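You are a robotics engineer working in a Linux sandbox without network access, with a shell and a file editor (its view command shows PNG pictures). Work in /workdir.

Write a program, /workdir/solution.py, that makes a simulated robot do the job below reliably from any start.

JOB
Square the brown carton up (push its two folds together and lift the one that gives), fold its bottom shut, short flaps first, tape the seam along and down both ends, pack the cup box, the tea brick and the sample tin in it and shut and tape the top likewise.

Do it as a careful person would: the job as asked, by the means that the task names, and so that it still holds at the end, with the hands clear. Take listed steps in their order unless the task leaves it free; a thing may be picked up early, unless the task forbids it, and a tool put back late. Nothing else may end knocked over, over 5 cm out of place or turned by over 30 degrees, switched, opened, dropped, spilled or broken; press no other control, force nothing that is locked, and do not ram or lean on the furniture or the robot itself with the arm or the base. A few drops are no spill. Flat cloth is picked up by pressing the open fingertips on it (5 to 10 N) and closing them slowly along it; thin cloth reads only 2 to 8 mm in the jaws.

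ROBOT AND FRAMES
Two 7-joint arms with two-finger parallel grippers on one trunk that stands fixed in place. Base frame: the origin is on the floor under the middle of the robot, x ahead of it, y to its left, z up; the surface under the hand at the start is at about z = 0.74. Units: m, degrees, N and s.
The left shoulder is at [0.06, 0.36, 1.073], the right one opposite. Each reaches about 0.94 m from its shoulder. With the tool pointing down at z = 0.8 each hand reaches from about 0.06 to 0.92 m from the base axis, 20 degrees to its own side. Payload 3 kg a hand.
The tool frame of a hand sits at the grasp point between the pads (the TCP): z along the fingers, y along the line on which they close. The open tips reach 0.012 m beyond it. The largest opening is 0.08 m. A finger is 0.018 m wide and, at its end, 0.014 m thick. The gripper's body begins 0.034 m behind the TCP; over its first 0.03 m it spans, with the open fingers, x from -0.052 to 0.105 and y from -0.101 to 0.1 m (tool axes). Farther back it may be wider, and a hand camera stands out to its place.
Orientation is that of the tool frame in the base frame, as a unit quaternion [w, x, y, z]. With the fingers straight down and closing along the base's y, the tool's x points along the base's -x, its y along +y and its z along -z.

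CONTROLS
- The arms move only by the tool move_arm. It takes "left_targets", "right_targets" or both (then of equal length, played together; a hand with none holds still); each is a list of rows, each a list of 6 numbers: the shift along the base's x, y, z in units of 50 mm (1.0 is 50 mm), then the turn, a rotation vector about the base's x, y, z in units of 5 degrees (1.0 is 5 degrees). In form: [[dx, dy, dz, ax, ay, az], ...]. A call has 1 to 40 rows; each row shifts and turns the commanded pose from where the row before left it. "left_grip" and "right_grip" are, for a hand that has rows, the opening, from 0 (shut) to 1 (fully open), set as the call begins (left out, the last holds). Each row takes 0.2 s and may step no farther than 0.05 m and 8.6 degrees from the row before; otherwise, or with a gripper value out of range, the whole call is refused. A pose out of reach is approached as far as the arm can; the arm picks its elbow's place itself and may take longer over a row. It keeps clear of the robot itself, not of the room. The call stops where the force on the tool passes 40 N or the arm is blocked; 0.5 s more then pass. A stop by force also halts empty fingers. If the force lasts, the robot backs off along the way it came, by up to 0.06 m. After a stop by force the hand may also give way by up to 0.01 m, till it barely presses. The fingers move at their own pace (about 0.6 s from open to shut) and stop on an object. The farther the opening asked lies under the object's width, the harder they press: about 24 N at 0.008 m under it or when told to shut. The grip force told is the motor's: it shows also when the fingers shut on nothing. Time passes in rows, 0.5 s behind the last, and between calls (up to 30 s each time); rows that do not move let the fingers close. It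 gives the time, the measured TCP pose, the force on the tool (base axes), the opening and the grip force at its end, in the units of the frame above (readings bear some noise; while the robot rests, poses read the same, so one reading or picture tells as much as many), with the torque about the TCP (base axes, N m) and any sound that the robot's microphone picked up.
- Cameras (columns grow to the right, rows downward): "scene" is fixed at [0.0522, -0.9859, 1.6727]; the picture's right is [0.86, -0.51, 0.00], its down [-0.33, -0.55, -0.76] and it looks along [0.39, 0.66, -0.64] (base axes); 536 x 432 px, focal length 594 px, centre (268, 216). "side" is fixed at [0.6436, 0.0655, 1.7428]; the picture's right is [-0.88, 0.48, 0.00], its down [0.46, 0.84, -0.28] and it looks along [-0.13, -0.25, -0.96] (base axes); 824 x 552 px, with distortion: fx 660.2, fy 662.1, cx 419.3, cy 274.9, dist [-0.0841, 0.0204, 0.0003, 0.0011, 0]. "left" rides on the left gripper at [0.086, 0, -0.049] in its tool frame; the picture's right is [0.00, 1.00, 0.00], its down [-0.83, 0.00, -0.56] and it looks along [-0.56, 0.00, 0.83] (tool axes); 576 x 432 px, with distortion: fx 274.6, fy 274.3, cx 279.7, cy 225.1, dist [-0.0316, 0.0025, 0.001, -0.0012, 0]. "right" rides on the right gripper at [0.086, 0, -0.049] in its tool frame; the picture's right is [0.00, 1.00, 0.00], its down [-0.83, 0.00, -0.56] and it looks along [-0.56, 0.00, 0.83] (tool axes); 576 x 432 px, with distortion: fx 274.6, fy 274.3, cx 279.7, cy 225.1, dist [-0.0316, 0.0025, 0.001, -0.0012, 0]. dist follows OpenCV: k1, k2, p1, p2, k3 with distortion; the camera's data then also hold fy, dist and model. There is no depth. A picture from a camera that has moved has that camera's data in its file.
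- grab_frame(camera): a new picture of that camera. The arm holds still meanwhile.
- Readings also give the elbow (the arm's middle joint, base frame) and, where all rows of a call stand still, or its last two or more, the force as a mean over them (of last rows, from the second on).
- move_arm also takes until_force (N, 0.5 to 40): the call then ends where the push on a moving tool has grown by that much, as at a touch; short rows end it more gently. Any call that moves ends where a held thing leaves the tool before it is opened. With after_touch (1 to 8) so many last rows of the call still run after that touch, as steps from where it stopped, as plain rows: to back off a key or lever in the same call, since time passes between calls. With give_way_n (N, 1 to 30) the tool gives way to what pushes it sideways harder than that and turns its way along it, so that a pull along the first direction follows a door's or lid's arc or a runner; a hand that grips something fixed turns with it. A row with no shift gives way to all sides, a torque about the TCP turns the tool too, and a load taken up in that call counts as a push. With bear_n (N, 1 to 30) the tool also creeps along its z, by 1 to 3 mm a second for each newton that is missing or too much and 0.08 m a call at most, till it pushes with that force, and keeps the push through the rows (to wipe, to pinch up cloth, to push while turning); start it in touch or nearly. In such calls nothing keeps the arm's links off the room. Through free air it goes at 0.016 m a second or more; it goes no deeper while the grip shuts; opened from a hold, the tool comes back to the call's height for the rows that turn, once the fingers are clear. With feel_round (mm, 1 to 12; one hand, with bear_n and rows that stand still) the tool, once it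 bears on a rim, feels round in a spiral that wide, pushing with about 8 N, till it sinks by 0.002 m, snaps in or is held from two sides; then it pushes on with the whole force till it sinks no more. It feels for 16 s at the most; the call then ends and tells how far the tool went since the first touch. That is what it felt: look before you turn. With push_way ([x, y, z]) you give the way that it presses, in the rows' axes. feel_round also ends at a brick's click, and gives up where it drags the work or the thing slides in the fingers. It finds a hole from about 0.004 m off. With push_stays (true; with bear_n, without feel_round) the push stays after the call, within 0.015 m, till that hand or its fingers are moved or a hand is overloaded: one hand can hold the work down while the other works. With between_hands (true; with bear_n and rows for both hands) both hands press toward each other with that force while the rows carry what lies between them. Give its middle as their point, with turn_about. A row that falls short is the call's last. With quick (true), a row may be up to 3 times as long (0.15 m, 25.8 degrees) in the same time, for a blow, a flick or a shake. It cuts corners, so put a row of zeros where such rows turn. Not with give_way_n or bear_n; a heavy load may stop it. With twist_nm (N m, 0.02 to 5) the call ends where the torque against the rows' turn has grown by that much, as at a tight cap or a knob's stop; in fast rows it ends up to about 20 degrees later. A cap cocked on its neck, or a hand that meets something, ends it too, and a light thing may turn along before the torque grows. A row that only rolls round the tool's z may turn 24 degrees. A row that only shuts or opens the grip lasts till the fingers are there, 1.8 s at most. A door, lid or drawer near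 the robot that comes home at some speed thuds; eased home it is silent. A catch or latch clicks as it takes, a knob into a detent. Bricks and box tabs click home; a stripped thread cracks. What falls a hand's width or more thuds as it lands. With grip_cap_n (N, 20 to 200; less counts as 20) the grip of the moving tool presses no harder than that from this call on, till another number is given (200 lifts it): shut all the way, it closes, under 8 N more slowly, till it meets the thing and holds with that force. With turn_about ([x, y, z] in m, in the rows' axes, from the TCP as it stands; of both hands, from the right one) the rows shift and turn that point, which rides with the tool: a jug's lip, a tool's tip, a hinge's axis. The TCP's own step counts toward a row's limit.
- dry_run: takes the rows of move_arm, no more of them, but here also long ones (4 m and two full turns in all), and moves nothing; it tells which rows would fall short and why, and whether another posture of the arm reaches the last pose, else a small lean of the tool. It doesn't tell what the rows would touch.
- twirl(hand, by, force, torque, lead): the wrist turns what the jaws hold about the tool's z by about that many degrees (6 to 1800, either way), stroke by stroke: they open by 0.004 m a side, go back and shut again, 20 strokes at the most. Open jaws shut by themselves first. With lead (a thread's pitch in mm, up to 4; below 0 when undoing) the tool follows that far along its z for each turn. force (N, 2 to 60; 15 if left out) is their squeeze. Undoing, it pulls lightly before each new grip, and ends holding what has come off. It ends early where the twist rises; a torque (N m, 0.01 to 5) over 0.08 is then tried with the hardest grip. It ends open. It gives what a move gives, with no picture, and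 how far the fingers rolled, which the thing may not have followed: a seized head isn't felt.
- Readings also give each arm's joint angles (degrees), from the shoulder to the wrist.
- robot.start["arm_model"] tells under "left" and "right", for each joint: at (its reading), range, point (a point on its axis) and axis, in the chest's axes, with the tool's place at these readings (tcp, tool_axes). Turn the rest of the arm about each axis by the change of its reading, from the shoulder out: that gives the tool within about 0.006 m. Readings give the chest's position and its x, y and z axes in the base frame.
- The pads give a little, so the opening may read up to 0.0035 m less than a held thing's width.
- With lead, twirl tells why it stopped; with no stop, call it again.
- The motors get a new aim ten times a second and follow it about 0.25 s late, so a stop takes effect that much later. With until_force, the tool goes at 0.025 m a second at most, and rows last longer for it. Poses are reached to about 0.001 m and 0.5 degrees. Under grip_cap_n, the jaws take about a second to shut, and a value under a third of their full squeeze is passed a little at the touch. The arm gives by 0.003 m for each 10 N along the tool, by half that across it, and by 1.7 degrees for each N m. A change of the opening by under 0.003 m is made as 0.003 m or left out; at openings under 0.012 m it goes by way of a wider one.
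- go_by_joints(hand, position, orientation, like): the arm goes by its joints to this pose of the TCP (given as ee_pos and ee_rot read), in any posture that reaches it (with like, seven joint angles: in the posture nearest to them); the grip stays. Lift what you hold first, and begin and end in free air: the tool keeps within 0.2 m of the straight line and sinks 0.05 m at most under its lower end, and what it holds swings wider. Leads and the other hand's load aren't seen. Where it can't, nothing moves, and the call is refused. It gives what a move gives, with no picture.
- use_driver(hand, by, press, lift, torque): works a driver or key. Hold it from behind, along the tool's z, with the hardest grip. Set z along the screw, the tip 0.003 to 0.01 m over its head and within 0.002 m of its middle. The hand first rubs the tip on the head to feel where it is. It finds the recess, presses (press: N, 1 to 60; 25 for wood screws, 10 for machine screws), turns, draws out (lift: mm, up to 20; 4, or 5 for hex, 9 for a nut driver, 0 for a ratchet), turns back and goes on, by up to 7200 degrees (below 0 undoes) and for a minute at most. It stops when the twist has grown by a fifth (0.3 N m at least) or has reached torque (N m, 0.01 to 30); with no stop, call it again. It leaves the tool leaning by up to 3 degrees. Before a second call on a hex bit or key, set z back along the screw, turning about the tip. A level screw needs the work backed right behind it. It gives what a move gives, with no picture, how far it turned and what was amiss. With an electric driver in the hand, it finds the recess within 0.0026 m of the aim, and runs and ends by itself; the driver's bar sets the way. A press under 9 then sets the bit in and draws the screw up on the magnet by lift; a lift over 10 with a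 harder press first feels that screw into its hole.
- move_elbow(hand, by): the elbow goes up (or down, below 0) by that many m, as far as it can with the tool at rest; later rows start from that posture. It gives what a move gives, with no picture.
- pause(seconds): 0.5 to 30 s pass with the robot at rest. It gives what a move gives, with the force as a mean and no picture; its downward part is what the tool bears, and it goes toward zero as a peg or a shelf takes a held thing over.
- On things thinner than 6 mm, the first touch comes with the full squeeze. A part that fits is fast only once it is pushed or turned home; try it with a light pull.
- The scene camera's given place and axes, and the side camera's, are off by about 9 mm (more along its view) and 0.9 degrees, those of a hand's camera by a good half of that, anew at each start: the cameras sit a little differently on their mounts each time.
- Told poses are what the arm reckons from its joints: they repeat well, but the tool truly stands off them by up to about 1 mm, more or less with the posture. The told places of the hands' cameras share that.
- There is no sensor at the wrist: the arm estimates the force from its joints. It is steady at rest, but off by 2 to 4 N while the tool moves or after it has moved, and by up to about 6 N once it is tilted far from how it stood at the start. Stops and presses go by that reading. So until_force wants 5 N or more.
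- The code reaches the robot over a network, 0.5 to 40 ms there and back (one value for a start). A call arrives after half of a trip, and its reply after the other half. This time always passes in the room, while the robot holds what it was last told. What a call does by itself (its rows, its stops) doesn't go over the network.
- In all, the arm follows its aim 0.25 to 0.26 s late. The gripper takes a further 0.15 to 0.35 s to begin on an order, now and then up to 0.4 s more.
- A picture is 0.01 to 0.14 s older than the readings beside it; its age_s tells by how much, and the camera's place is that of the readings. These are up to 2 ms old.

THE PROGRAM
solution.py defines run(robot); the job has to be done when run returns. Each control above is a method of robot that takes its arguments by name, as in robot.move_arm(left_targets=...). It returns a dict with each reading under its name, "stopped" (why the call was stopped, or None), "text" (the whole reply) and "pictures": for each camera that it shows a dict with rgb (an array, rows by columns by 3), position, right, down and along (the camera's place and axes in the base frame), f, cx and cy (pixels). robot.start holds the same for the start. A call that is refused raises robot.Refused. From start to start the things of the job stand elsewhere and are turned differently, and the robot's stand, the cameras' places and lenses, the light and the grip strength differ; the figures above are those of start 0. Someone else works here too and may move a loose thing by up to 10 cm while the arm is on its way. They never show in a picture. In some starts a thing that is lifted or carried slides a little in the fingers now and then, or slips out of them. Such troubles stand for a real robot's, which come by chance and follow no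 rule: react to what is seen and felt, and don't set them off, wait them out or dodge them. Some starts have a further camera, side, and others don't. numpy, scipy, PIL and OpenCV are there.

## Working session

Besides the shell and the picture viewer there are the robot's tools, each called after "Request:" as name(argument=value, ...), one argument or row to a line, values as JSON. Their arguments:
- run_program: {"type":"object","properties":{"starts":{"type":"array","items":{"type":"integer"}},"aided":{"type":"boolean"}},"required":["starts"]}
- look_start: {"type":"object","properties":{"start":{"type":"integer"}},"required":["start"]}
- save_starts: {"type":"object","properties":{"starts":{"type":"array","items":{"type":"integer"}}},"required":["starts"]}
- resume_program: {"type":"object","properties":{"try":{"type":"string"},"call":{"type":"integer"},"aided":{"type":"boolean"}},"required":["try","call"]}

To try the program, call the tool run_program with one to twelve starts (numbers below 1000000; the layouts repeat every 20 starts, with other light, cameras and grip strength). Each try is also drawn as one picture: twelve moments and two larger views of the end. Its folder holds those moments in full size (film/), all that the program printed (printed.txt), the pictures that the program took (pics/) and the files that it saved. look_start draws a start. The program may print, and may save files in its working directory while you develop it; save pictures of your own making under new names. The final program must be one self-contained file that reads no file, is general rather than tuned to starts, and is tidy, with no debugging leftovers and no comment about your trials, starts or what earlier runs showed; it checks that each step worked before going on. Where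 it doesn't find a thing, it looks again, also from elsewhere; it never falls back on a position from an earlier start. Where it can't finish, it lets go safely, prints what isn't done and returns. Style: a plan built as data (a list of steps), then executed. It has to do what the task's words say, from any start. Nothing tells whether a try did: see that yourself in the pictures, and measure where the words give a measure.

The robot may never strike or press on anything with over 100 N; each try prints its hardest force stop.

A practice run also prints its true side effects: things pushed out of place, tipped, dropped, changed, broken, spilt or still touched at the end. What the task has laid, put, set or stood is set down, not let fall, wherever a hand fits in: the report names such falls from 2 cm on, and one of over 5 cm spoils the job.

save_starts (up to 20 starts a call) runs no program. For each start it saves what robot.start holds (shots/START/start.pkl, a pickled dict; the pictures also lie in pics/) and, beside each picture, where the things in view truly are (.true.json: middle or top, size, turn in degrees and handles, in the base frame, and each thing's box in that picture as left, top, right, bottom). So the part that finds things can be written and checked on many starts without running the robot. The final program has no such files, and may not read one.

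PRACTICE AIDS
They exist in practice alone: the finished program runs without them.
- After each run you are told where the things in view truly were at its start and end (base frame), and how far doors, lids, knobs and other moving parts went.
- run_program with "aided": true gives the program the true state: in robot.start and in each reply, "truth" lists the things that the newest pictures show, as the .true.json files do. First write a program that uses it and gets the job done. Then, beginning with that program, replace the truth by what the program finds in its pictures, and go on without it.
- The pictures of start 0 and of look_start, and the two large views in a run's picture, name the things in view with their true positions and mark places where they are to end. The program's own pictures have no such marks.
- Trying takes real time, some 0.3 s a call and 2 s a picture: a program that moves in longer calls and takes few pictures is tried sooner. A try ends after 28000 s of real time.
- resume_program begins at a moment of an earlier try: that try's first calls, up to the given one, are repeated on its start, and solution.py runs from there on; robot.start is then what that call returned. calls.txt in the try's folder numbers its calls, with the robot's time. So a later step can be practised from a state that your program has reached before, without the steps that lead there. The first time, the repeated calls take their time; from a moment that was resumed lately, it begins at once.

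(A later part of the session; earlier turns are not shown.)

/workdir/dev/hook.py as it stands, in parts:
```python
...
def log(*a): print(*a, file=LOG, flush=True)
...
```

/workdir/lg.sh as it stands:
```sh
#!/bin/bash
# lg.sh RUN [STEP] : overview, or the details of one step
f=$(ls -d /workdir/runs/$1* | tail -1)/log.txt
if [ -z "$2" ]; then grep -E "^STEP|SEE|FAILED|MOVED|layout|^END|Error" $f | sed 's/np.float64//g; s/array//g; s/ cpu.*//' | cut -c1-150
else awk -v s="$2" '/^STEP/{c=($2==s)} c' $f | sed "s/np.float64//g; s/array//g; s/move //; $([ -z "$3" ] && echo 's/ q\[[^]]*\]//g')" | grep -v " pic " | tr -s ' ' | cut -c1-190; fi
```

```bash
cd /workdir; for s in 33 23; do echo == $s; ./lg.sh 050_start$s | cut -c1-130; done
```

```text
== 33
STEP 0 survey the table call 0 t=0
  MOVED celadon cup [0.32  0.31  0.755] [0.395 0.35  0.755] 90.0 0
  MOVED celadon cup [0.32  0.31  0.755] [0.395 0.35  0.755] 90.0 0
  MOVED celadon cup [0.32  0.31  0.755] [0.395 0.27  0.755] 90.0 0
  MOVED celadon cup [0.32  0.31  0.755] [0.395 0.35  0.755] 90.0 0
  MOVED celadon cup [0.395 0.35  0.755] [0.395 0.27  0.755] 90.0 0
  MOVED celadon cup [0.395 0.35  0.755] [0.32  0.31  0.755] 90.0 0
  MOVED celadon cup [0.395 0.35  0.755] [0.395 0.27  0.755] 90.0 0
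  MOVED celadon cup [0.395 0.35  0.755] [0.32  0.31  0.755] 90.0 0
  MOVED celadon cup [0.395 0.35  0.755] [0.395 0.27  0.755] 90.0 0
  MOVED celadon cup [0.395 0.27  0.755] [0.395 0.35  0.755] 90.0 0
  MOVED celadon cup [0.395 0.27  0.755] [0.395 0.35  0.755] 90.0 0
  MOVED leaflet [0.804 0.18  0.873] [ 0.793 -0.426  0.873] -97.0 0
  MOVED celadon cup [0.395 0.27  0.755] [0.395 0.35  0.755] 90.0 0
  MOVED leaflet [0.804 0.18  0.873] [ 0.793 -0.426  0.873] -97.0 0
  layout [ 0.5   -0.172  0.74 ] [ 0.488 -0.068  0.74 ] edge 0.2480000000000001 {'carton': ((0.433), (-0.294), -135), 'tape gun': (
STEP 1 make room for the carton call 12 t=10
  MOVED celadon cup [0.395 0.35  0.755] [0.395 0.27  0.755] 90.0 0
  MOVED leaflet [0.804 0.18  0.873] [ 0.793 -0.426  0.873] -97.0 0
  MOVED leaflet [ 0.793 -0.426  0.873] [0.804 0.18  0.873] -90.0 0
  SEE tea brick q0.83 err [-0.7 -1. ] 0.6 tilt 0
  MOVED celadon cup [0.395 0.27  0.755] [0.395 0.35  0.755] 90.0 0
  MOVED celadon cup [0.395 0.27  0.755] [0.32  0.31  0.755] 90.0 0
  MOVED celadon cup [0.32  0.31  0.755] [0.395 0.27  0.755] 90.0 0
  MOVED celadon cup [0.32  0.31  0.755] [0.395 0.35  0.755] 90.0 0
  MOVED celadon cup [0.32  0.31  0.755] [0.395 0.27  0.755] 90.0 0
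  MOVED celadon cup [0.32  0.31  0.755] [0.395 0.35  0.755] 90.0 0
  MOVED celadon cup [0.32  0.31  0.755] [0.395 0.27  0.755] 90.0 0
  MOVED celadon cup [0.32  0.31  0.755] [0.395 0.35  0.755] 90.0 0
  MOVED celadon cup [0.32  0.31  0.755] [0.395 0.27  0.755] 90.0 0
  MOVED celadon cup [0.32  0.31  0.755] [0.395 0.35  0.755] 90.0 0
  MOVED celadon cup [0.32  0.31  0.755] [0.395 0.27  0.755] 90.0 0
  MOVED celadon cup [0.32  0.31  0.755] [0.395 0.35  0.755] 90.0 0
  MOVED celadon cup [0.32  0.31  0.755] [0.395 0.27  0.755] 90.0 0
  MOVED celadon cup [0.32  0.31  0.755] [0.395 0.35  0.755] 90.0 0
  MOVED celadon cup [0.32  0.31  0.755] [0.395 0.27  0.755] 90.0 0
  MOVED celadon cup [0.32  0.31  0.755] [0.395 0.35  0.755] 90.0 0
  SEE sample tin q0.86 err [-0.3 -0.5] 75.4 tilt 0
  MOVED celadon cup [0.32  0.31  0.755] [0.395 0.27  0.755] 90.0 0
  MOVED celadon cup [0.32  0.31  0.755] [0.395 0.35  0.755] 90.0 0
  MOVED celadon cup [0.32  0.31  0.755] [0.395 0.27  0.755] 90.0 0
  MOVED celadon cup [0.32  0.31  0.755] [0.395 0.35  0.755] 90.0 0
  MOVED celadon cup [0.32  0.31  0.755] [0.395 0.27  0.755] 90.0 0
  MOVED celadon cup [0.32  0.31  0.755] [0.395 0.35  0.755] 90.0 0
  MOVED celadon cup [0.32  0.31  0.755] [0.395 0.27  0.755] 90.0 0
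  MOVED celadon cup [0.32  0.31  0.755] [0.395 0.35  0.755] 90.0 0
  MOVED celadon cup [0.32  0.31  0.755] [0.395 0.27  0.755] 90.0 0
  MOVED celadon cup [0.32  0.31  0.755] [0.395 0.35  0.755] 90.0 0
  MOVED celadon cup [0.395 0.35  0.755] [0.395 0.27  0.755] 90.0 0
  MOVED celadon cup [0.395 0.35  0.755] [0.32  0.31  0.755] 90.0 0
  MOVED celadon cup [0.395 0.35  0.755] [0.395 0.27  0.755] 90.0 0
  MOVED celadon cup [0.395 0.35  0.755] [0.32  0.31  0.755] 90.0 0
  MOVED celadon cup [0.395 0.35  0.755] [0.395 0.27  0.755] 90.0 0
  MOVED celadon cup [0.395 0.35  0.755] [0.32  0.31  0.755] 90.0 0
  MOVED celadon cup [0.395 0.35  0.755] [0.395 0.27  0.755] 90.0 0
  MOVED celadon cup [0.395 0.35  0.755] [0.32  0.31  0.755] 90.0 0
STEP 2 lay the flat carton ready call 36 t=47
  SEE carton 0.434 -0.292 -134.8 q0.97 [] err (([-0.3, -0.7]), (0.2)) rw=2
  MOVED leaflet [0.804 0.18  0.873] [ 0.793 -0.426  0.873] -97.0 0
  SEE carton 0.500 -0.221 -93.5 q0.95 [] err (([0.2, 0.7]), (0.5)) rw=2
STEP 3 square the carton up call 49 t=67
  SEE carton 0.505 -0.148 -3.5 q0.91 [87.] err (([-0.8,  0.7]), (-0.1)) rw=85
STEP 4 stand it bottom up call 84 t=117
  SEE carton 0.502 -0.171 -90.1 q0.86 [ 3. -0. -1. -3. -2.] err (([-0.3, -0.6]), (-0.1)) rw=88
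STEP 5 fold the short bottom flaps call 93 t=134
  SEE carton 0.504 -0.170 -89.3 q0.87 [ 1. -1. -1.] err (([-0.3, -0.2]), (0.1)) lbf=90 rbf=90 rw=89
STEP 6 turn its seam away from the robot call 102 t=161
  SEE carton 0.502 -0.172 -0.0 q0.87 [ 2. -1. -0.] err (([-0.8, -0.4]), (-0.3)) lbf=90 rbf=90 rw=87
STEP 7 fold the long bottom flaps call 110 t=176
  SEE carton 0.501 -0.174 0.3 q0.87 [ 3. 54. 54.] err (([-0.7,  0.3]), (0.3)) bbf=48 fbf=50 lbf=90 rbf=90 rw=87
STEP 8 set it for taping the bottom call 119 t=202
  SEE carton 0.489 -0.068 27.9 q0.92 [ 4. 48. 52.] err (([-0.,  0.]), (1.1)) bbf=48 fbf=50 lbf=90 rbf=90 rw=87
STEP 9 tape the bottom call 127 t=214
  MOVED low tasting cup [ 0.43  -0.885  0.754] [ 0.43  -0.81   0.754] 90.0 0
  MOVED low tasting cup [ 0.43  -0.885  0.754] [ 0.43  -0.81   0.754] 90.0 0
  SEE tape gun q0.91 err [-0.6 -1. ] 0.0 tilt 0
  MOVED low tasting cup [ 0.43  -0.885  0.754] [ 0.43  -0.81   0.754] 90.0 0
  MOVED low tasting cup [ 0.43  -0.885  0.754] [ 0.43  -0.81   0.754] 90.0 0
  MOVED low tasting cup [ 0.43  -0.885  0.754] [ 0.43  -0.81   0.754] 90.0 0
  MOVED low tasting cup [ 0.43  -0.885  0.754] [ 0.43  -0.81   0.754] 90.0 0
  MOVED red tape gun [ 0.464 -0.634  0.769] [ 0.464 -0.634  0.829] 5.0 1
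  MOVED low tasting cup [ 0.43  -0.885  0.754] [ 0.43  -0.81   0.754] 90.0 0
  MOVED red tape gun [ 0.464 -0.634  0.829] [ 0.463 -0.635  0.929] 5.0 0
  MOVED low tasting cup [ 0.43  -0.885  0.754] [ 0.43  -0.81   0.754] 90.0 0
  MOVED red tape gun [ 0.463 -0.635  0.929] [ 0.613 -0.25   1.175] 28.0 90
  MOVED red tape gun [ 0.613 -0.25   1.176] [0.667 0.028 1.006] -155.0 90
  MOVED red tape gun [0.667 0.028 1.006] [0.66  0.024 0.996] -154.0 90
  MOVED red tape gun [0.66  0.024 0.996] [0.651 0.019 0.996] -155.0 90
  MOVED red tape gun [0.651 0.019 0.996] [0.648 0.018 1.052] -153.0 90
  MOVED red tape gun [0.648 0.018 1.052] [0.62  0.003 1.084] -153.0 90
  MOVED red tape gun [0.62  0.003 1.084] [0.62  0.003 1.075] -150.0 90
  MOVED red tape gun [0.62  0.003 1.075] [ 0.606 -0.004  1.077] 151.0 90
  MOVED red tape gun [ 0.606 -0.003  1.077] [ 0.44  -0.092  1.066] 29.0 90
  MOVED red tape gun [ 0.44  -0.092  1.066] [ 0.303 -0.164  1.032] 28.0 90
  MOVED red tape gun [ 0.303 -0.165  1.033] [ 0.28  -0.176  1.016] 28.0 90
  MOVED red tape gun [ 0.284 -0.174  1.015] [ 0.285 -0.174  0.961] 28.0 90
  MOVED red tape gun [ 0.285 -0.174  0.961] [ 0.296 -0.17   0.979] 28.0 90
  MOVED red tape gun [ 0.296 -0.17   0.979] [ 0.302 -0.167  1.11 ] 28.0 90
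  MOVED red tape gun [ 0.302 -0.167  1.11 ] [ 0.454 -0.37   1.175] 28.0 90
  MOVED red tape gun [ 0.454 -0.37   1.174] [ 0.467 -0.631  0.787] 6.0 0
  MOVED low tasting cup [ 0.43  -0.885  0.754] [ 0.43  -0.81   0.754] 90.0 0
  MOVED red tape gun [ 0.467 -0.631  0.787] [ 0.467 -0.632  0.769] 6.0 0
  MOVED low tasting cup [ 0.43  -0.885  0.754] [ 0.43  -0.81   0.754] 90.0 0
  MOVED low tasting cup [ 0.43  -0.885  0.754] [ 0.43  -0.81   0.754] 90.0 0
  MOVED low tasting cup [ 0.43  -0.885  0.754] [ 0.43  -0.81   0.754] 90.0 0
  SEE carton 0.489 -0.067 28.5 q0.92 [ 4. 79. 77.] err (([0.1, 0.8]), (0.7)) bbf=90 fbf=90 lbf=90 rbf=90 rw=87
  FAILED check
STEP 9 tape the bottom call 166 t=311
  MOVED low tasting cup [ 0.43  -0.885  0.754] [ 0.43  -0.81   0.754] 90.0 0
  MOVED low tasting cup [ 0.43  -0.885  0.754] [ 0.43  -0.81   0.754] 90.0 0
  MOVED low tasting cup [ 0.43  -0.885  0.754] [ 0.43  -0.81   0.754] 90.0 0
  SEE tape gun q0.91 err [-0.5 -1.5] -0.2 tilt 0
  MOVED low tasting cup [ 0.43  -0.885  0.754] [ 0.43  -0.81   0.754] 90.0 0
  MOVED low tasting cup [ 0.43  -0.885  0.754] [ 0.43  -0.81   0.754] 90.0 0
  MOVED low tasting cup [ 0.43  -0.885  0.754] [ 0.43  -0.81   0.754] 90.0 0
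  MOVED low tasting cup [ 0.43  -0.885  0.754] [ 0.43  -0.81   0.754] 90.0 0
  MOVED red tape gun [ 0.467 -0.631  0.769] [ 0.467 -0.631  0.829] 6.0 0
  MOVED low tasting cup [ 0.43  -0.885  0.754] [ 0.43  -0.81   0.754] 90.0 0
  MOVED red tape gun [ 0.467 -0.631  0.829] [ 0.467 -0.632  0.929] 6.0 0
  MOVED low tasting cup [ 0.43  -0.885  0.754] [ 0.43  -0.81   0.754] 90.0 0
  MOVED red tape gun [ 0.467 -0.632  0.929] [ 0.616 -0.248  1.173] 28.0 90
  MOVED red tape gun [ 0.616 -0.248  1.174] [0.666 0.03  1.004] -151.0 90
  MOVED red tape gun [0.666 0.03  1.004] [0.66  0.027 0.995] -150.0 90
  MOVED red tape gun [0.66  0.027 0.995] [0.649 0.02  0.995] -151.0 90
  MOVED red tape gun [0.649 0.02  0.995] [0.646 0.02  1.05 ] -150.0 90
  MOVED red tape gun [0.646 0.02  1.05 ] [0.619 0.005 1.082] -142.0 90
  MOVED red tape gun [0.619 0.005 1.082] [0.619 0.006 1.075] -143.0 90
  MOVED red tape gun [0.619 0.006 1.075] [ 0.607 -0.001  1.077] 72.0 90
  MOVED red tape gun [ 0.607 -0.001  1.077] [ 0.441 -0.093  1.065] 29.0 90
  MOVED red tape gun [ 0.441 -0.093  1.065] [ 0.304 -0.168  1.031] 28.0 90
  MOVED red tape gun [ 0.304 -0.168  1.031] [ 0.281 -0.181  1.012] 29.0 90
  MOVED red tape gun [ 0.286 -0.178  1.012] [ 0.286 -0.177  0.96 ] 28.0 90
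  MOVED red tape gun [ 0.286 -0.177  0.96 ] [ 0.298 -0.171  0.978] 28.0 90
  MOVED red tape gun [ 0.298 -0.171  0.978] [ 0.304 -0.167  1.109] 28.0 90
  MOVED red tape gun [ 0.304 -0.167  1.109] [ 0.458 -0.369  1.173] 28.0 90
  MOVED red tape gun [ 0.458 -0.369  1.173] [ 0.467 -0.632  0.789] 6.0 0
  MOVED low tasting cup [ 0.43  -0.885  0.754] [ 0.43  -0.81   0.754] 90.0 0
  MOVED red tape gun [ 0.467 -0.632  0.789] [ 0.466 -0.632  0.769] 6.0 0
  MOVED low tasting cup [ 0.43  -0.885  0.754] [ 0.43  -0.81   0.754] 90.0 0
  MOVED low tasting cup [ 0.43  -0.885  0.754] [ 0.43  -0.81   0.754] 90.0 0
  MOVED low tasting cup [ 0.43  -0.885  0.754] [ 0.43  -0.81   0.754] 90.0 0
  SEE carton 0.489 -0.068 28.9 q0.92 [ 4. 78. 77.] err (([0.2, 0.1]), (0.9)) bbf=90 fbf=90 lbf=90 rbf=90 rw=87
  FAILED check
STEP 9 tape the bottom call 205 t=406
  MOVED low tasting cup [ 0.43  -0.885  0.754] [ 0.43  -0.81   0.754] 90.0 0
  MOVED low tasting cup [ 0.43  -0.885  0.754] [ 0.43  -0.81   0.754] 90.0 0
  MOVED low tasting cup [ 0.43  -0.885  0.754] [ 0.43  -0.81   0.754] 90.0 0
  SEE tape gun q0.87 err [-0.7 -0.9] -0.1 tilt 0
  MOVED low tasting cup [ 0.43  -0.885  0.754] [ 0.43  -0.81   0.754] 90.0 0
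  MOVED low tasting cup [ 0.43  -0.885  0.754] [ 0.43  -0.81   0.754] 90.0 0
  MOVED low tasting cup [ 0.43  -0.885  0.754] [ 0.43  -0.81   0.754] 90.0 0
  MOVED low tasting cup [ 0.43  -0.885  0.754] [ 0.43  -0.81   0.754] 90.0 0
  MOVED red tape gun [ 0.466 -0.632  0.769] [ 0.467 -0.632  0.827] 6.0 3
  MOVED low tasting cup [ 0.43  -0.885  0.754] [ 0.43  -0.81   0.754] 90.0 0
  MOVED red tape gun [ 0.467 -0.632  0.827] [ 0.467 -0.633  0.927] 6.0 3
  MOVED low tasting cup [ 0.43  -0.885  0.754] [ 0.43  -0.81   0.754] 90.0 0
  MOVED red tape gun [ 0.467 -0.633  0.927] [ 0.616 -0.246  1.176] 32.0 91
  MOVED red tape gun [ 0.616 -0.246  1.176] [0.666 0.033 1.006] -165.0 93
  MOVED red tape gun [0.666 0.033 1.006] [0.659 0.028 0.996] -165.0 92
  MOVED red tape gun [0.659 0.028 0.996] [0.648 0.022 0.997] -172.0 92
  MOVED red tape gun [0.648 0.022 0.997] [0.645 0.022 1.051] -172.0 92
  MOVED red tape gun [0.645 0.022 1.051] [0.617 0.008 1.084] 151.0 93
  MOVED red tape gun [0.617 0.008 1.084] [0.616 0.008 1.076] 154.0 92
  MOVED red tape gun [0.616 0.008 1.076] [0.606 0.001 1.077] 116.0 92
  MOVED red tape gun [0.605 0.001 1.077] [ 0.439 -0.092  1.065] 32.0 91
  MOVED red tape gun [ 0.439 -0.092  1.065] [ 0.303 -0.167  1.032] 31.0 90
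  MOVED red tape gun [ 0.303 -0.167  1.032] [ 0.281 -0.18   1.014] 31.0 90
  MOVED red tape gun [ 0.285 -0.177  1.013] [ 0.285 -0.177  0.961] 31.0 91
  MOVED red tape gun [ 0.285 -0.177  0.961] [ 0.297 -0.171  0.979] 31.0 91
  MOVED red tape gun [ 0.297 -0.171  0.979] [ 0.303 -0.168  1.111] 32.0 91
  MOVED red tape gun [ 0.303 -0.168  1.111] [ 0.457 -0.368  1.175] 31.0 91
  MOVED red tape gun [ 0.458 -0.368  1.175] [ 0.466 -0.631  0.786] 6.0 2
  MOVED low tasting cup [ 0.43  -0.885  0.754] [ 0.43  -0.81   0.754] 90.0 0
  MOVED red tape gun [ 0.466 -0.631  0.786] [ 0.466 -0.631  0.769] 6.0 0
  MOVED low tasting cup [ 0.43  -0.885  0.754] [ 0.43  -0.81   0.754] 90.0 0
  MOVED low tasting cup [ 0.43  -0.885  0.754] [ 0.43  -0.81   0.754] 90.0 0
  MOVED low tasting cup [ 0.43  -0.885  0.754] [ 0.43  -0.81   0.754] 90.0 0
  SEE carton 0.489 -0.068 29.2 q0.91 [ 4. 79. 77.] err (([0.2, 0.3]), (0.9)) bbf=90 fbf=90 lbf=90 rbf=90 rw=87
  FAILED check
STEP 9 tape the bottom call 244 t=499
  MOVED low tasting cup [ 0.43  -0.885  0.754] [ 0.43  -0.81   0.754] 90.0 0
  MOVED low tasting cup [ 0.43  -0.885  0.754] [ 0.43  -0.81   0.754] 90.0 0
  MOVED low tasting cup [ 0.43  -0.885  0.754] [ 0.43  -0.81   0.754] 90.0 0
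  SEE tape gun q0.87 err [ 0.5 -1.4] -0.2 tilt 0
  MOVED low tasting cup [ 0.43  -0.885  0.754] [ 0.43  -0.81   0.754] 90.0 0
  MOVED low tasting cup [ 0.43  -0.885  0.754] [ 0.43  -0.81   0.754] 90.0 0
  MOVED low tasting cup [ 0.43  -0.885  0.754] [ 0.43  -0.81   0.754] 90.0 0
  MOVED low tasting cup [ 0.43  -0.885  0.754] [ 0.43  -0.81   0.754] 90.0 0
  MOVED red tape gun [ 0.466 -0.631  0.769] [ 0.466 -0.631  0.829] 6.0 0
  MOVED low tasting cup [ 0.43  -0.885  0.754] [ 0.43  -0.81   0.754] 90.0 0
  MOVED red tape gun [ 0.466 -0.631  0.829] [ 0.465 -0.631  0.929] 6.0 0
  MOVED low tasting cup [ 0.43  -0.885  0.754] [ 0.43  -0.81   0.754] 90.0 0
  MOVED red tape gun [ 0.465 -0.631  0.929] [ 0.616 -0.248  1.175] 30.0 90
  MOVED red tape gun [ 0.617 -0.248  1.176] [0.665 0.031 1.006] -153.0 90
  MOVED red tape gun [0.665 0.031 1.006] [0.659 0.027 0.997] -153.0 90
  MOVED red tape gun [0.659 0.027 0.997] [0.647 0.02  0.997] -153.0 90
  MOVED red tape gun [0.647 0.02  0.997] [0.645 0.019 1.052] -142.0 89
  MOVED red tape gun [0.645 0.019 1.052] [0.618 0.006 1.084] -142.0 90
  MOVED red tape gun [0.618 0.006 1.084] [0.618 0.006 1.075] -142.0 90
  MOVED red tape gun [0.618 0.006 1.075] [ 0.606 -0.001  1.077] -72.0 90
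  MOVED red tape gun [ 0.606 -0.001  1.077] [ 0.441 -0.095  1.065] 29.0 90
  MOVED red tape gun [ 0.441 -0.095  1.065] [ 0.307 -0.17   1.032] 29.0 90
  MOVED red tape gun [ 0.307 -0.171  1.031] [ 0.285 -0.183  1.015] 29.0 89
  MOVED red tape gun [ 0.287 -0.182  1.014] [ 0.286 -0.181  0.961] 29.0 90
  MOVED red tape gun [ 0.286 -0.181  0.961] [ 0.298 -0.175  0.979] 28.0 90
  MOVED red tape gun [ 0.298 -0.175  0.979] [ 0.304 -0.172  1.111] 28.0 89
  MOVED red tape gun [ 0.304 -0.172  1.111] [ 0.459 -0.371  1.175] 28.0 90
  MOVED red tape gun [ 0.46  -0.371  1.175] [ 0.465 -0.632  0.788] 6.0 0
  MOVED low tasting cup [ 0.43  -0.885  0.754] [ 0.43  -0.81   0.754] 90.0 0
  MOVED red tape gun [ 0.465 -0.632  0.788] [ 0.465 -0.632  0.769] 6.0 0
  MOVED low tasting cup [ 0.43  -0.885  0.754] [ 0.43  -0.81   0.754] 90.0 0
  MOVED low tasting cup [ 0.43  -0.885  0.754] [ 0.43  -0.81   0.754] 90.0 0
  MOVED low tasting cup [ 0.43  -0.885  0.754] [ 0.43  -0.81   0.754] 90.0 0
  SEE carton 0.489 -0.069 29.3 q0.92 [ 4. 78. 77.] err (([0.2, 0.4]), (0.6)) bbf=90 fbf=90 lbf=90 rbf=90 rw=87
  FAILED check
STEP 9 tape the bottom call 284 t=595
  MOVED low tasting cup [ 0.43  -0.885  0.754] [ 0.43  -0.81   0.754] 90.0 0
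  MOVED low tasting cup [ 0.43  -0.885  0.754] [ 0.43  -0.81   0.754] 90.0 0
  MOVED low tasting cup [ 0.43  -0.885  0.754] [ 0.43  -0.81   0.754] 90.0 0
  SEE tape gun q0.89 err [-0.3 -1.6] -0.2 tilt 0
  MOVED low tasting cup [ 0.43  -0.885  0.754] [ 0.43  -0.81   0.754] 90.0 0
  MOVED low tasting cup [ 0.43  -0.885  0.754] [ 0.43  -0.81   0.754] 90.0 0
  MOVED low tasting cup [ 0.43  -0.885  0.754] [ 0.43  -0.81   0.754] 90.0 0
  MOVED low tasting cup [ 0.43  -0.885  0.754] [ 0.43  -0.81   0.754] 90.0 0
  MOVED red tape gun [ 0.465 -0.632  0.769] [ 0.465 -0.632  0.828] 6.0 0
  MOVED low tasting cup [ 0.43  -0.885  0.754] [ 0.43  -0.81   0.754] 90.0 0
  MOVED red tape gun [ 0.465 -0.632  0.828] [ 0.465 -0.632  0.928] 6.0 0
  MOVED low tasting cup [ 0.43  -0.885  0.754] [ 0.43  -0.81   0.754] 90.0 0
  MOVED red tape gun [ 0.465 -0.632  0.928] [ 0.617 -0.247  1.175] 29.0 90
  MOVED red tape gun [ 0.617 -0.247  1.175] [0.665 0.033 1.006] -151.0 90
  MOVED red tape gun [0.665 0.033 1.006] [0.657 0.029 0.996] -151.0 90
  MOVED red tape gun [0.657 0.029 0.996] [0.648 0.023 0.997] -152.0 90
  MOVED red tape gun [0.648 0.023 0.997] [0.646 0.021 1.051] -150.0 90
  MOVED red tape gun [0.646 0.021 1.051] [0.617 0.007 1.085] -165.0 90
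  MOVED red tape gun [0.617 0.007 1.085] [0.617 0.007 1.075] -160.0 90
  MOVED red tape gun [0.617 0.007 1.075] [0.604 0.    1.077] 128.0 90
  MOVED red tape gun [ 0.604 -0.001  1.077] [ 0.44  -0.094  1.065] 30.0 90
  MOVED red tape gun [ 0.44  -0.094  1.065] [ 0.306 -0.17   1.031] 29.0 90
  MOVED red tape gun [ 0.306 -0.17   1.031] [ 0.283 -0.183  1.015] 29.0 90
  MOVED red tape gun [ 0.286 -0.181  1.015] [ 0.286 -0.181  0.96 ] 30.0 90
  MOVED red tape gun [ 0.286 -0.181  0.96 ] [ 0.298 -0.175  0.979] 29.0 90
  MOVED red tape gun [ 0.298 -0.175  0.979] [ 0.303 -0.173  1.111] 29.0 90
  MOVED red tape gun [ 0.303 -0.173  1.111] [ 0.459 -0.372  1.175] 29.0 90
  MOVED red tape gun [ 0.459 -0.372  1.175] [ 0.465 -0.633  0.787] 6.0 1
  MOVED low tasting cup [ 0.43  -0.885  0.754] [ 0.43  -0.81   0.754] 90.0 0
  MOVED red tape gun [ 0.465 -0.633  0.787] [ 0.466 -0.632  0.769] 6.0 0
  MOVED low tasting cup [ 0.43  -0.885  0.754] [ 0.43  -0.81   0.754] 90.0 0
  MOVED low tasting cup [ 0.43  -0.885  0.754] [ 0.43  -0.81   0.754] 90.0 0
  MOVED low tasting cup [ 0.43  -0.885  0.754] [ 0.43  -0.81   0.754] 90.0 0
  SEE carton 0.489 -0.069 29.4 q0.91 [ 4. 78. 76.] err (([0.2, 0.5]), (0.7)) bbf=90 fbf=90 lbf=90 rbf=90 rw=87
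  FAILED check
END call 327 691.7 bbf=90 fbf=90 lbf=90 rbf=90 rw=87
== 23
STEP 0 survey the table call 0 t=0
  MOVED celadon cup [0.445 0.47  0.755] [0.37  0.51  0.755] 90.0 0
  MOVED celadon cup [0.37  0.51  0.755] [0.445 0.47  0.755] 90.0 0
  MOVED celadon cup [0.37  0.51  0.755] [0.445 0.47  0.755] 90.0 0
  MOVED celadon cup [0.37  0.51  0.755] [0.445 0.55  0.755] 90.0 0
  MOVED celadon cup [0.37  0.51  0.755] [0.445 0.47  0.755] 90.0 0
  MOVED celadon cup [0.37  0.51  0.755] [0.445 0.55  0.755] 90.0 0
  MOVED celadon cup [0.37  0.51  0.755] [0.445 0.47  0.755] 90.0 0
  MOVED celadon cup [0.37  0.51  0.755] [0.445 0.55  0.755] 90.0 0
  layout [0.5  0.02 0.74] [ 0.488 -0.024  0.74 ] edge 0.30000000000000016 {'carton': ((0.513), (-0.067), -110), 'tape gun': ((0.63
STEP 1 make room for the carton call 12 t=10
  MOVED celadon cup [0.37  0.51  0.755] [0.445 0.47  0.755] 90.0 0
  MOVED celadon cup [0.37  0.51  0.755] [0.445 0.47  0.755] 90.0 0
  MOVED celadon cup [0.37  0.51  0.755] [0.445 0.47  0.755] 90.0 0
  SEE cup box q0.95 err [-0.4 -1.2] 0.2 tilt 0
  MOVED celadon cup [0.445 0.47  0.755] [0.445 0.55  0.755] 90.0 0
  MOVED celadon cup [0.445 0.55  0.755] [0.445 0.47  0.755] 90.0 0
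  MOVED celadon cup [0.445 0.55  0.755] [0.445 0.47  0.755] 90.0 0
  MOVED celadon cup [0.445 0.55  0.755] [0.445 0.47  0.755] 90.0 0
  MOVED celadon cup [0.445 0.55  0.755] [0.445 0.47  0.755] 90.0 0
  MOVED celadon cup [0.445 0.55  0.755] [0.445 0.47  0.755] 90.0 0
  SEE tea brick q0.67 err [ 3.4 -6.9] -0.0 tilt 0
  MOVED celadon cup [0.445 0.47  0.755] [0.445 0.55  0.755] 90.0 0
  MOVED celadon cup [0.445 0.55  0.755] [0.445 0.47  0.755] 90.0 0
  MOVED celadon cup [0.445 0.55  0.755] [0.445 0.47  0.755] 90.0 0
  MOVED celadon cup [0.445 0.55  0.755] [0.445 0.47  0.755] 90.0 0
  MOVED celadon cup [0.445 0.55  0.755] [0.445 0.47  0.755] 90.0 0
  MOVED leaflet [0.854 0.38  0.873] [ 0.829 -0.107  0.873] -102.0 0
  MOVED leaflet [ 0.829 -0.107  0.873] [0.854 0.38  0.873] -90.0 0
  MOVED celadon cup [0.445 0.55  0.755] [0.445 0.47  0.755] 90.0 0
  SEE sample tin q0.93 err [ 0.4 -0.8] 9.4 tilt 0
  MOVED leaflet [0.854 0.38  0.873] [ 0.829 -0.107  0.873] -102.0 0
  MOVED leaflet [ 0.829 -0.107  0.873] [0.854 0.38  0.873] -90.0 0
  MOVED leaflet [ 0.829 -0.107  0.873] [0.854 0.38  0.873] -90.0 0
  MOVED leaflet [ 0.829 -0.107  0.873] [0.854 0.38  0.873] -90.0 0
  MOVED leaflet [ 0.829 -0.107  0.873] [0.854 0.38  0.873] -90.0 0
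STEP 2 lay the flat carton ready call 48 t=68
  SEE carton 0.514 -0.066 -110.3 q0.95 [] err (([ 0.6, -1.2]), (-0.3)) rw=2
  SEE carton 0.502 -0.030 -93.3 q0.98 [] err (([ 0.5, -0.8]), (-0.3)) rw=2
STEP 3 square the carton up call 60 t=85
  SEE carton 0.505 0.030 -2.9 q0.83 [85.] err (([ 0.1, -1.2]), (-0.1)) rw=83
STEP 4 stand it bottom up call 93 t=132
  SEE carton 0.504 0.024 -89.1 q0.78 [ 7.  1. -1. -3.  1.] err (([ 1.6, -0.3]), (0.1)) rw=83
STEP 5 fold the short bottom flaps call 103 t=152
  SEE carton 0.503 0.025 -88.6 q0.74 [ 1.  0. -1.] err (([ 0.3, -0.9]), (0.0)) lbf=90 rbf=90 rw=89
STEP 6 turn its seam away from the robot call 111 t=177
  SEE carton 0.502 0.021 -0.9 q0.77 [ 2.  1. -2.] err (([-0.2,  0.6]), (-0.9)) lbf=90 rbf=90 rw=87
STEP 7 fold the long bottom flaps call 119 t=192
  SEE carton 0.502 0.021 -1.1 q0.78 [ 3. 55. 52.] err (([-0. , -2.4]), (0.1)) bbf=50 fbf=49 lbf=90 rbf=90 rw=87
STEP 8 set it for taping the bottom call 128 t=217
  SEE carton 0.489 -0.025 28.0 q0.79 [ 4. 48. 51.] err (([ 0.8, -2.8]), (1.0)) bbf=50 fbf=49 lbf=90 rbf=90 rw=87
  FAILED check
STEP 8 set it for taping the bottom call 136 t=230
  SEE carton 0.489 -0.025 27.8 q0.79 [ 4. 48. 51.] err (([ 0.6, -1.8]), (1.0)) bbf=50 fbf=49 lbf=90 rbf=90 rw=87
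  FAILED check
STEP 8 set it for taping the bottom call 144 t=242
  SEE carton 0.488 -0.025 27.9 q0.78 [ 4. 48. 51.] err (([ 0. , -2.4]), (0.8)) bbf=50 fbf=49 lbf=90 rbf=90 rw=87
  FAILED check
END call 156 261.9 bbf=50 fbf=49 lbf=90 rbf=90 rw=87
```

```bash
cd /workdir && cat > lg.sh <<'EOF'
#!/bin/bash
# lg.sh RUN [STEP [q]] : overview, or the details of one step
f=$(ls -d /workdir/runs/$1* | tail -1)/log.txt
if [ -z "$2" ]; then grep -E "^STEP|SEE|FAILED|MOVED (cup box|tea brick|sample tin)|^END|Error|CHECK" $f | sed 's/np.float64//g; s/array//g; s/ cpu.*//; s/[][()]//g; s/^STEP \([0-9]*\) .* call/S\1/; s/ tilt 0//' | tr -s ' ' | cut -c1-110 | awk '/^S[0-9]/{printf "\n%s",$0;next}{printf " |%s",$0}END{print ""}'
else awk -v s="$2" '/^STEP/{c=($2==s)} c' $f | sed "s/np.float64//g; s/array//g; s/move //; $([ -z "$3" ] && echo 's/ q\[[^]]*\]//g')" | grep -v " pic " | grep -vE "MOVED (celadon|leaflet|low|small|bamboo|caddy|red)" | tr -s ' ' | cut -c1-170; fi
EOF
./lg.sh 050_start35 9 q | head -60; echo; ./lg.sh 050_start28 9 | head -30
```

```text
STEP 9 tape the bottom call 105 t=182
 .106 187s r[ 0.528 -0.375 1. ] F[0 1 0] g80 q[ 2 0 -4 127 0 68 -1] 
 .107 188s r[ 0.528 -0.376 0.829] F[ 1 1 -2] g80 q[ 4 19 -6 132 3 44 -3] 
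 locate red 0.7143 -0.4119 -0.7 q0.95 []
 SEE tape gun q0.95 err [1.7 0.1] 0.3 tilt 0
 .109 190s r[ 0.528 -0.375 0.829] F[ 2 1 -1] g48 q[ 4 19 -6 132 3 44 -3] 
 .110 191s r[ 0.529 -0.376 0.769] F[ 0 0 -1] g48 q[ 4 27 -5 131 4 37 -4] 
 .111 193s r[ 0.528 -0.376 0.769] F[ 0 0 -1] g22 q[ 4 27 -5 131 4 37 -4] 
 .112 194s paus l[0.515 0.16 1.172] F[ 2 -2 -1] g80 q[ 33 -10 -10 114 2 79 -67] r[ 0.528 -0.376 0.769] F[0 1 1] g22 q[ 4 27 -5 131 4 37 -4] 
 .113 195s r[ 0.528 -0.376 0.829] F[ 0 0 -6] g22 q[ 4 19 -6 132 3 45 -3] 
 .114 196s r[ 0.528 -0.376 0.929] F[ 1 1 -6] g22 q[ 4 6 -6 131 1 58 -2] 
 .115 200s r[ 0.573 -0.236 1.191] F[ 2 0 -6] g22 q[-10 28 2 91 72 136 7] 
 .116 202s l[ 0.431 -0.063 0.999] F[ 2 -1 0] g76 q[ 45 7 4 120 0 52 -104] 
 .117 204s l[ 0.432 -0.064 0.96 ] F[3 0 2] g76 q[ 49 11 0 122 1 47 -104] bbf=57 fbf=53
 .118 205s l[ 0.432 -0.065 0.936] F[ 2 -1 13] g47 q[ 49 13 0 123 1 44 -104] bbf=90 fbf=90
 .119 209s r[0.658 0.058 1.052] F[ 2 0 -5] g22 q[ 12 51 9 76 92 101 65] 
 .120 210s r[0.651 0.055 1.043] F[ 1 -1 -5] g22 q[ 11 50 9 79 92 101 64] 
 .121 214s r[0.644 0.05 1.042] F[ 5 3 -6] g22 q[ 11 48 9 81 91 102 61] 
 .122 216s r[0.642 0.049 1.099] F[ 4 3 -5] g22 q[ 10 43 10 83 92 101 67] 
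 .123 219s r[0.605 0.03 1.13 ] F[ 0 1 -5] g22 q[ 8 35 11 91 91 105 57] 
 .124 223s r[0.605 0.031 1.117] F[1 0 3] g22 q[ 8 37 11 92 90 105 56] 
 .125 224s r[0.591 0.023 1.117] F[3 2 3] g22 q[ 7 34 11 96 90 105 53] 
 .126 227s l[0.456 0.177 1.093] F[ 2 -1 1] g48 q[ 39 -20 -14 136 -5 64 -124] fbf=53
 .127 236s r[ 0.392 -0.084 1.074] F[2 0 1] g22 q[ 1 11 9 133 71 114 -16] bbf=87
 .128 242s r[ 0.264 -0.152 1.029] F[ 1 1 -1] g22 q[ -2 -2 6 155 58 112 -47] bbf=81
 .129 244s l[0.55 0.001 0.985] F[ 2 0 -1] g68 q[ 44 16 -8 111 3 54 -118] 
 .130 246s l[ 0.551 -0. 0.936] F[ 0 0 15] g67 q[ 43 20 -7 113 4 47 -119] bbf=90 fbf=90 ftf=2
 .131 248s r[ 0.242 -0.164 1.014] F[ 1 2 -5] g22 q[ -2 -3 6 158 56 110 -51] 
 .132 251s r[ 0.253 -0.158 1.015] F[-5 -3 -4] g22 q[ -2 -1 6 156 57 110 -50] 
 .133 253s r[ 0.257 -0.155 0.957] F[-3 0 -4] g22 q[ -1 11 7 153 55 104 -56] 
 .134 257s r[ 0.254 -0.158 0.997] F[ 3 1 -7] g22 q[ -2 4 5 156 58 110 -33] 
 .135 259s r[ 0.262 -0.154 1.131] F[ 1 2 -6] g22 q[ -3 -18 3 157 66 123 -10] 
 .136 261s r[ 0.411 -0.358 1.191] F[ 1 2 -6] g22 q[-14 8 -11 117 50 146 -13] 
 .137 264s l[0.55 0. 1.094] F[2 0 0] g68 q[ 42 10 -6 103 2 68 -117] bbf=53 fbf=53
 .138 268s r[ 0.531 -0.376 0.788] F[ 0 1 -3] g22 q[ 0 24 -2 132 1 38 -3] 
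 .139 271s r[ 0.531 -0.377 0.77 ] F[1 0 1] g22 q[ 0 27 -2 131 1 36 -2] stopped in row 11 (right hand): the force on the tool change 
 .140 273s r[ 0.53 -0.376 0.77 ] F[1 1 0] g48 q[ 0 27 -2 131 1 36 -2] 
 .141 275s r[ 0.526 -0.376 0.969] F[ 2 1 -1] g48 q[ 1 2 -3 130 0 63 -1] 
 .142 278s l[0.515 0.16 1.173] F[1 0 0] g80 q[ 34 -10 -11 114 2 79 -67] r[ 0.513 -0.226 1.173] F[ 1 1 -2] g80 q[ 14 -14 2 118 3 80 -75] 
 locate card 0.4862 -0.0320 27.5 q0.84 [ 4. 52. 54.]
 SEE carton 0.486 -0.032 27.5 q0.84 [ 4. 52. 54.] err (([ 0.2, -1. ]), (0.7)) bbf=53 fbf=53 lbf=90 rbf=90 rw=87 cpu 1.4
 FAILED check
STEP 9 tape the bottom call 144 t=278
 .145 282s r[ 0.526 -0.375 1. ] F[2 2 0] g80 q[ 0 -1 -2 128 0 68 -1] 
 .146 284s r[ 0.527 -0.375 0.829] F[ 2 1 -1] g80 q[ 0 18 -2 133 0 44 -1] 
 locate red 0.7188 -0.4102 0.1 q0.92 []
 SEE tape gun q0.92 err [ 1.3 -0.7] 0.1 tilt 0
 .148 286s r[ 0.531 -0.376 0.829] F[1 0 0] g48 q[ 0 19 -2 132 0 44 -2] 
 .149 287s r[ 0.531 -0.376 0.769] F[0 1 0] g48 q[ 0 27 -2 131 0 37 -2] 
 .150 288s r[ 0.531 -0.376 0.769] F[1 2 0] g22 q[ 0 27 -2 131 0 37 -2] 
 .151 289s paus l[0.515 0.16 1.173] F[ 2 -1 0] g80 q[ 34 -10 -11 114 2 79 -67] r[ 0.531 -0.376 0.769] F[1 1 1] g22 q[ 0 27 -2 130 0 37 -2] 
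 .152 291s r[ 0.531 -0.377 0.829] F[ 2 1 -6] g22 q[ 0 19 -2 132 0 45 -2] 
 .153 292s r[ 0.531 -0.376 0.93 ] F[ 1 2 -5] g22 q[ 0 7 -2 130 0 58 -1] 
 .154 295s r[ 0.569 -0.237 1.19 ] F[ 0 0 -6] g22 q[-13 27 6 93 71 134 7] 
 .155 298s l[ 0.43 -0.062 0.999] F[ 2 -1 0] g76 q[ 46 7 3 121 0 52 -104] 
 .156 299s l[ 0.43 -0.063 0.96 ] F[1 0 2] g76 q[ 46 10 3 123 0 47 -104] bbf=56
 .157 301s l[ 0.43 -0.063 0.936] F[ 2 -1 11] g47 q[ 49 12 0 124 1 44 -104] bbf=90 fbf=90
 .158 305s r[0.657 0.057 1.052] F[-1 1 -6] g22 q[ 8 51 13 77 89 99 65] 
 .159 306s r[0.65 0.053 1.043] F[ 0 2 -5] g22 q[ 8 50 13 79 88 99 63] 
 .160 309s r[0.641 0.049 1.043] F[ 2 3 -7] g22 q[ 7 48 14 82 89 100 61] 

STEP 9 tape the bottom call 111 t=195
 .112 200s r[ 0.432 -0.423 0.999] F[1 1 0] g80 
 .113 201s r[ 0.432 -0.422 0.828] F[-1 -1 0] g80 
 locate red 0.6183 -0.4593 -0.3 q0.92 []
 SEE tape gun q0.92 err [-0.2 -1.8] -0.3 tilt 0
 .115 203s r[ 0.432 -0.423 0.829] F[-1 -1 0] g48 
 .116 204s r[ 0.431 -0.424 0.769] F[0 1 0] g48 
 .117 206s r[ 0.431 -0.423 0.769] F[0 1 0] g22 
 .118 207s paus l[0.514 0.161 1.173] F[0 0 1] g80 r[ 0.431 -0.423 0.769] F[-2 2 4] g22 
 .119 208s r[ 0.431 -0.423 0.829] F[ 2 -1 -5] g22 
 .120 210s r[ 0.431 -0.423 0.928] F[-1 -2 -5] g22 
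 .121 213s r[ 0.573 -0.235 1.19 ] F[ 3 4 -2] g22 
 .122 216s l[ 0.431 -0.063 0.998] F[0 1 0] g76 
 .123 217s l[ 0.431 -0.063 0.96 ] F[0 1 3] g76 bbf=57 fbf=53
 .124 219s l[ 0.432 -0.063 0.936] F[-1 0 12] g47 bbf=90 fbf=90
 .125 222s r[0.658 0.06 1.052] F[2 4 0] g22 
 .126 223s r[0.651 0.057 1.042] F[ 2 4 -1] g22 
 .127 227s r[0.645 0.054 1.042] F[4 3 0] g22 
 .128 230s r[0.642 0.051 1.099] F[3 3 0] g22 
 .129 232s r[0.605 0.031 1.13 ] F[ 2 3 -1] g22 
 .130 237s r[0.605 0.031 1.12 ] F[5 4 0] g22 
 .131 238s r[0.591 0.024 1.119] F[4 3 0] g22 
 .132 240s l[0.456 0.178 1.093] F[0 0 0] g48 bbf=53 fbf=53
 .133 249s r[ 0.401 -0.078 1.081] F[ 4 2 -1] g22 
 .134 255s r[ 0.262 -0.152 1.031] F[ 4 3 -1] g22 
 .135 257s l[0.551 0.001 0.984] F[-1 0 0] g68 
 .136 259s l[0.552 0. 0.935] F[-2 0 17] g66 bbf=90 fbf=90
 .137 260s r[ 0.24 -0.164 1.016] F[ 3 3 -1] g22 
 .138 264s r[ 0.269 -0.147 1.016] F[1 5 0] g22 
 .139 266s r[ 0.283 -0.142 0.959] F[-3 2 -1] g22 
```

```bash
cd /workdir && for s in 35 28 33 38 20 26 31; do echo "== $s"; ./lg.sh 050_start$s 9 | awk '/^STEP/{printf "\n  try:"} /rip|snap|thud|FAILED|click/{ if ($0 ~ /FAILED/) printf " [%s]", substr($0,9,50); else {n=split($0,a," "); s=""; for(i=1;i<=n;i++) if (a[i] ~ /rip|snap|thud|click/) s=s a[i]; printf " %s:%s", $1, s}} END{print ""}'; done; grep -c rip runs/049*/log.txt; sed -n 1,3p runs/050_start33/calls.txt
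```

```text
== 35

  try: [check]
  try: [the right hand fell short of its aim] [check]
  try: [check]
  try: [stopped in row 17 (right hand): the held thing lef] [check]
  try: [stopped in row 5 (right hand): the force on the to] [check]
== 28

  try: [check]
  try: [stopped in row 5 (right hand): the held thing left] [check]
  try: [the tape gun was not found] [check]
  try: [the tape gun was not found] [check]
  try: [the tape gun was not found] [check]
== 33

  try: .144:rip,rip .145:rip .149:rip,rip,rip,rip .150:rip,rip,rip,rip .155:rip .157:snap [check]
  try: .183:rip,rip .184:rip .188:rip,rip,rip,rip .189:rip,rip,rip,rip .194:rip .196:snap [check]
  try: .222:rip,rip .223:rip .227:rip,rip,rip,rip .228:rip,rip,rip,rip .233:rip,rip .235:snap [check]
  try: .261:rip,rip .263:rip .266:rip,rip,rip,rip .267:rip,rip,rip,rip .271:rip .272:rip .274:snap [check]
  try: .301:rip,rip .303:rip .306:rip,rip,rip,rip .307:rip,rip,rip,rip .312:rip .314:snap [check]
== 38

  try: .168:rip .171:rip .173:rip,rip,rip,rip .174:rip,rip,rip,rip .178:rip .179:rip .181:snap [check]
  try: .207:rip .209:rip .212:rip,rip,rip,rip .213:rip,rip,rip,rip .217:rip .218:rip .220:snap [check]
  try: .248:rip .251:rip,rip,rip,rip .252:rip,rip,rip,rip .256:rip .257:rip .259:snap [check]
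  try: .285:rip .287:rip .290:rip,rip,rip,rip .291:rip,rip,rip,rip .295:rip .296:rip .298:snap [check]
  try: .324:rip .326:rip .329:rip,rip,rip,rip .330:rip,rip,rip,rip .334:rip .335:rip .337:snap [check]
== 20

  try: .172:rip,rip .174:rip .177:rip,rip,rip,rip .178:rip,rip,rip,rip .182:rip .183:rip .185:snap [check]
  try: .211:rip,rip .212:rip .216:rip,rip,rip,rip .217:rip,rip,rip,rip .221:rip .222:rip .224:snap [check]
  try: .250:rip,rip .252:rip .255:rip,rip,rip,rip .256:rip,rip,rip,rip .260:rip .261:rip .263:snap [check]
  try: .289:rip,rip .290:rip .294:rip,rip,rip,rip .295:rip,rip,rip,rip .299:rip .300:rip .302:snap [check]
  try: .328:rip,rip .330:rip .333:rip,rip,rip,rip .334:rip,rip,rip,rip .338:rip .339:rip .341:snap [check]
== 26

  try: .152:rip,rip .154:rip .157:rip,rip,rip,rip .158:rip,rip,rip,rip .162:rip .163:rip .165:snap [check]
  try: .191:rip .196:rip,rip,rip,rip .197:rip,rip,rip,rip .201:rip .202:rip .204:snap [check]
  try: .230:rip .235:snap,rip,rip .236:rip,rip,rip,rip .240:rip .241:rip .243:snap [check]
  try: .271:rip,rip .274:rip .276:rip,rip,rip,rip .277:rip,rip,rip,rip .281:rip .282:rip .284:snap [check]
  try: .310:rip .315:rip,rip,rip,rip .316:rip,rip,rip,rip .320:rip .321:rip .323:snap [check]
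== 31

  try: .181:rip,rip .182:rip .186:rip,rip,rip,rip .187:rip,rip,rip,rip .195:snap [check]
  try: .220:rip,rip .221:rip .225:rip,rip,rip,rip .226:rip,rip,rip,rip .234:snap [check]
  try: [stopped in row 4 (right hand): the held thing left] [check]
  try: .274:rip,rip .275:rip .279:rip,rip,rip,rip .280:rip,rip,rip,rip .288:snap [check]
  try: [stopped in row 4 (right hand): the held thing left] [check]
7
1 2.7 s move_arm
2 2.8 s grab_frame
3 2.8 s grab_frame
```

```bash
cd /workdir && ./lg.sh 050_start28 9 | sed -n 30,50p; grep -n "MOVED red" runs/050_start28/log.txt | head -30 | cut -c1-100
```

```text
 .139 266s r[ 0.283 -0.142 0.959] F[-3 2 -1] g22 
 .140 271s r[ 0.255 -0.158 0.997] F[ 4 3 -2] g22 
 .141 273s r[ 0.263 -0.154 1.13 ] F[ 3 3 -3] g22 
 .142 274s r[ 0.412 -0.357 1.191] F[4 4 0] g22 
 .143 276s l[0.55 0.002 1.094] F[0 0 0] g68 bbf=53 fbf=53
 .144 280s r[ 0.434 -0.424 0.788] F[ 0 -1 0] g22 
 .145 283s r[ 0.434 -0.425 0.772] F[ 1 -1 0] g22 stopped in row 11 (right hand): the force on the tool change 
 .146 284s r[ 0.434 -0.425 0.772] F[ 1 -1 0] g48 
 .147 286s r[ 0.432 -0.423 0.969] F[-1 0 0] g48 
 .148 289s l[0.515 0.161 1.173] F[1 0 0] g80 r[ 0.513 -0.225 1.173] F[ 0 -1 0] g80 
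 locate card 0.4875 -0.0268 25.5 q0.87 [ 4. 53. 54.]
 SEE carton 0.487 -0.027 25.5 q0.87 [ 4. 53. 54.] err (([ 1. , -0.3]), (0.8)) bbf=53 fbf=53 lbf=90 rbf=90 rw=87 cpu 1.3
 FAILED check
STEP 9 tape the bottom call 150 t=289
 .151 294s r[ 0.43 -0.423 1. ] F[1 1 0] g80 
 .152 295s r[ 0.431 -0.423 0.829] F[ 0 -1 0] g80 
 locate red 0.6229 -0.4585 0.2 q0.92 []
 SEE tape gun q0.92 err [-0.6 0. ] 0.2 tilt 0
 .154 297s r[ 0.435 -0.424 0.83 ] F[-1 0 0] g48 
 .155 298s r[ 0.436 -0.425 0.769] F[ 1 -2 0] g48 
 .156 300s r[ 0.436 -0.425 0.769] F[ 2 -2 -1] g22 
172:  MOVED red tape gun [ 0.477 -0.407  0.769] [ 0.476 -0.407  0.818] 0.0 13
175:  MOVED red tape gun [ 0.476 -0.407  0.818] [ 0.469 -0.406  0.902] 0.0 34
178:  MOVED red tape gun [ 0.469 -0.406  0.902] [ 0.596 -0.193  1.179] 69.0 111
183:  MOVED red tape gun [ 0.596 -0.193  1.178] [0.655 0.085 1.01 ] 136.0 119
185:  MOVED red tape gun [0.655 0.085 1.01 ] [0.649 0.082 1.   ] 136.0 119
187:  MOVED red tape gun [0.649 0.082 1.   ] [0.643 0.079 0.999] 136.0 119
189:  MOVED red tape gun [0.643 0.079 0.999] [0.64  0.077 1.057] 135.0 119
191:  MOVED red tape gun [0.64  0.077 1.057] [0.609 0.06  1.09 ] 119.0 120
193:  MOVED red tape gun [0.609 0.06  1.09 ] [0.609 0.06  1.08 ] 119.0 120
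195:  MOVED red tape gun [0.609 0.06  1.08 ] [0.595 0.053 1.079] 118.0 119
198:  MOVED red tape gun [0.595 0.053 1.079] [ 0.426 -0.038  1.067] 65.0 109
200:  MOVED red tape gun [ 0.426 -0.038  1.067] [ 0.289 -0.111  1.032] 60.0 101
204:  MOVED red tape gun [ 0.289 -0.11   1.032] [ 0.267 -0.123  1.019] 59.0 99
206:  MOVED red tape gun [ 0.267 -0.123  1.019] [ 0.296 -0.106  1.02 ] 60.0 100
208:  MOVED red tape gun [ 0.296 -0.106  1.02 ] [ 0.306 -0.098  0.961] 65.0 101
210:  MOVED red tape gun [ 0.306 -0.098  0.961] [ 0.278 -0.115  0.984] 69.0 111
212:  MOVED red tape gun [ 0.278 -0.115  0.984] [ 0.284 -0.111  1.116] 71.0 113
214:  MOVED red tape gun [ 0.284 -0.111  1.116] [ 0.436 -0.314  1.18 ] 68.0 111
217:  MOVED red tape gun [ 0.436 -0.314  1.179] [ 0.481 -0.407  0.782] 0.0 5
220:  MOVED red tape gun [ 0.481 -0.407  0.782] [ 0.482 -0.408  0.769] 0.0 0
250:  MOVED red tape gun [ 0.482 -0.407  0.769] [ 0.48  -0.407  0.815] 0.0 19
253:  MOVED red tape gun [ 0.48  -0.407  0.815] [ 0.475 -0.407  0.904] 0.0 32
256:  MOVED red tape gun [ 0.475 -0.407  0.904] [ 0.316 -0.167  0.769] 20.0 166
260:  MOVED red tape gun [ 0.316 -0.167  0.769] [ 0.331 -0.179  0.767] 27.0 174
```

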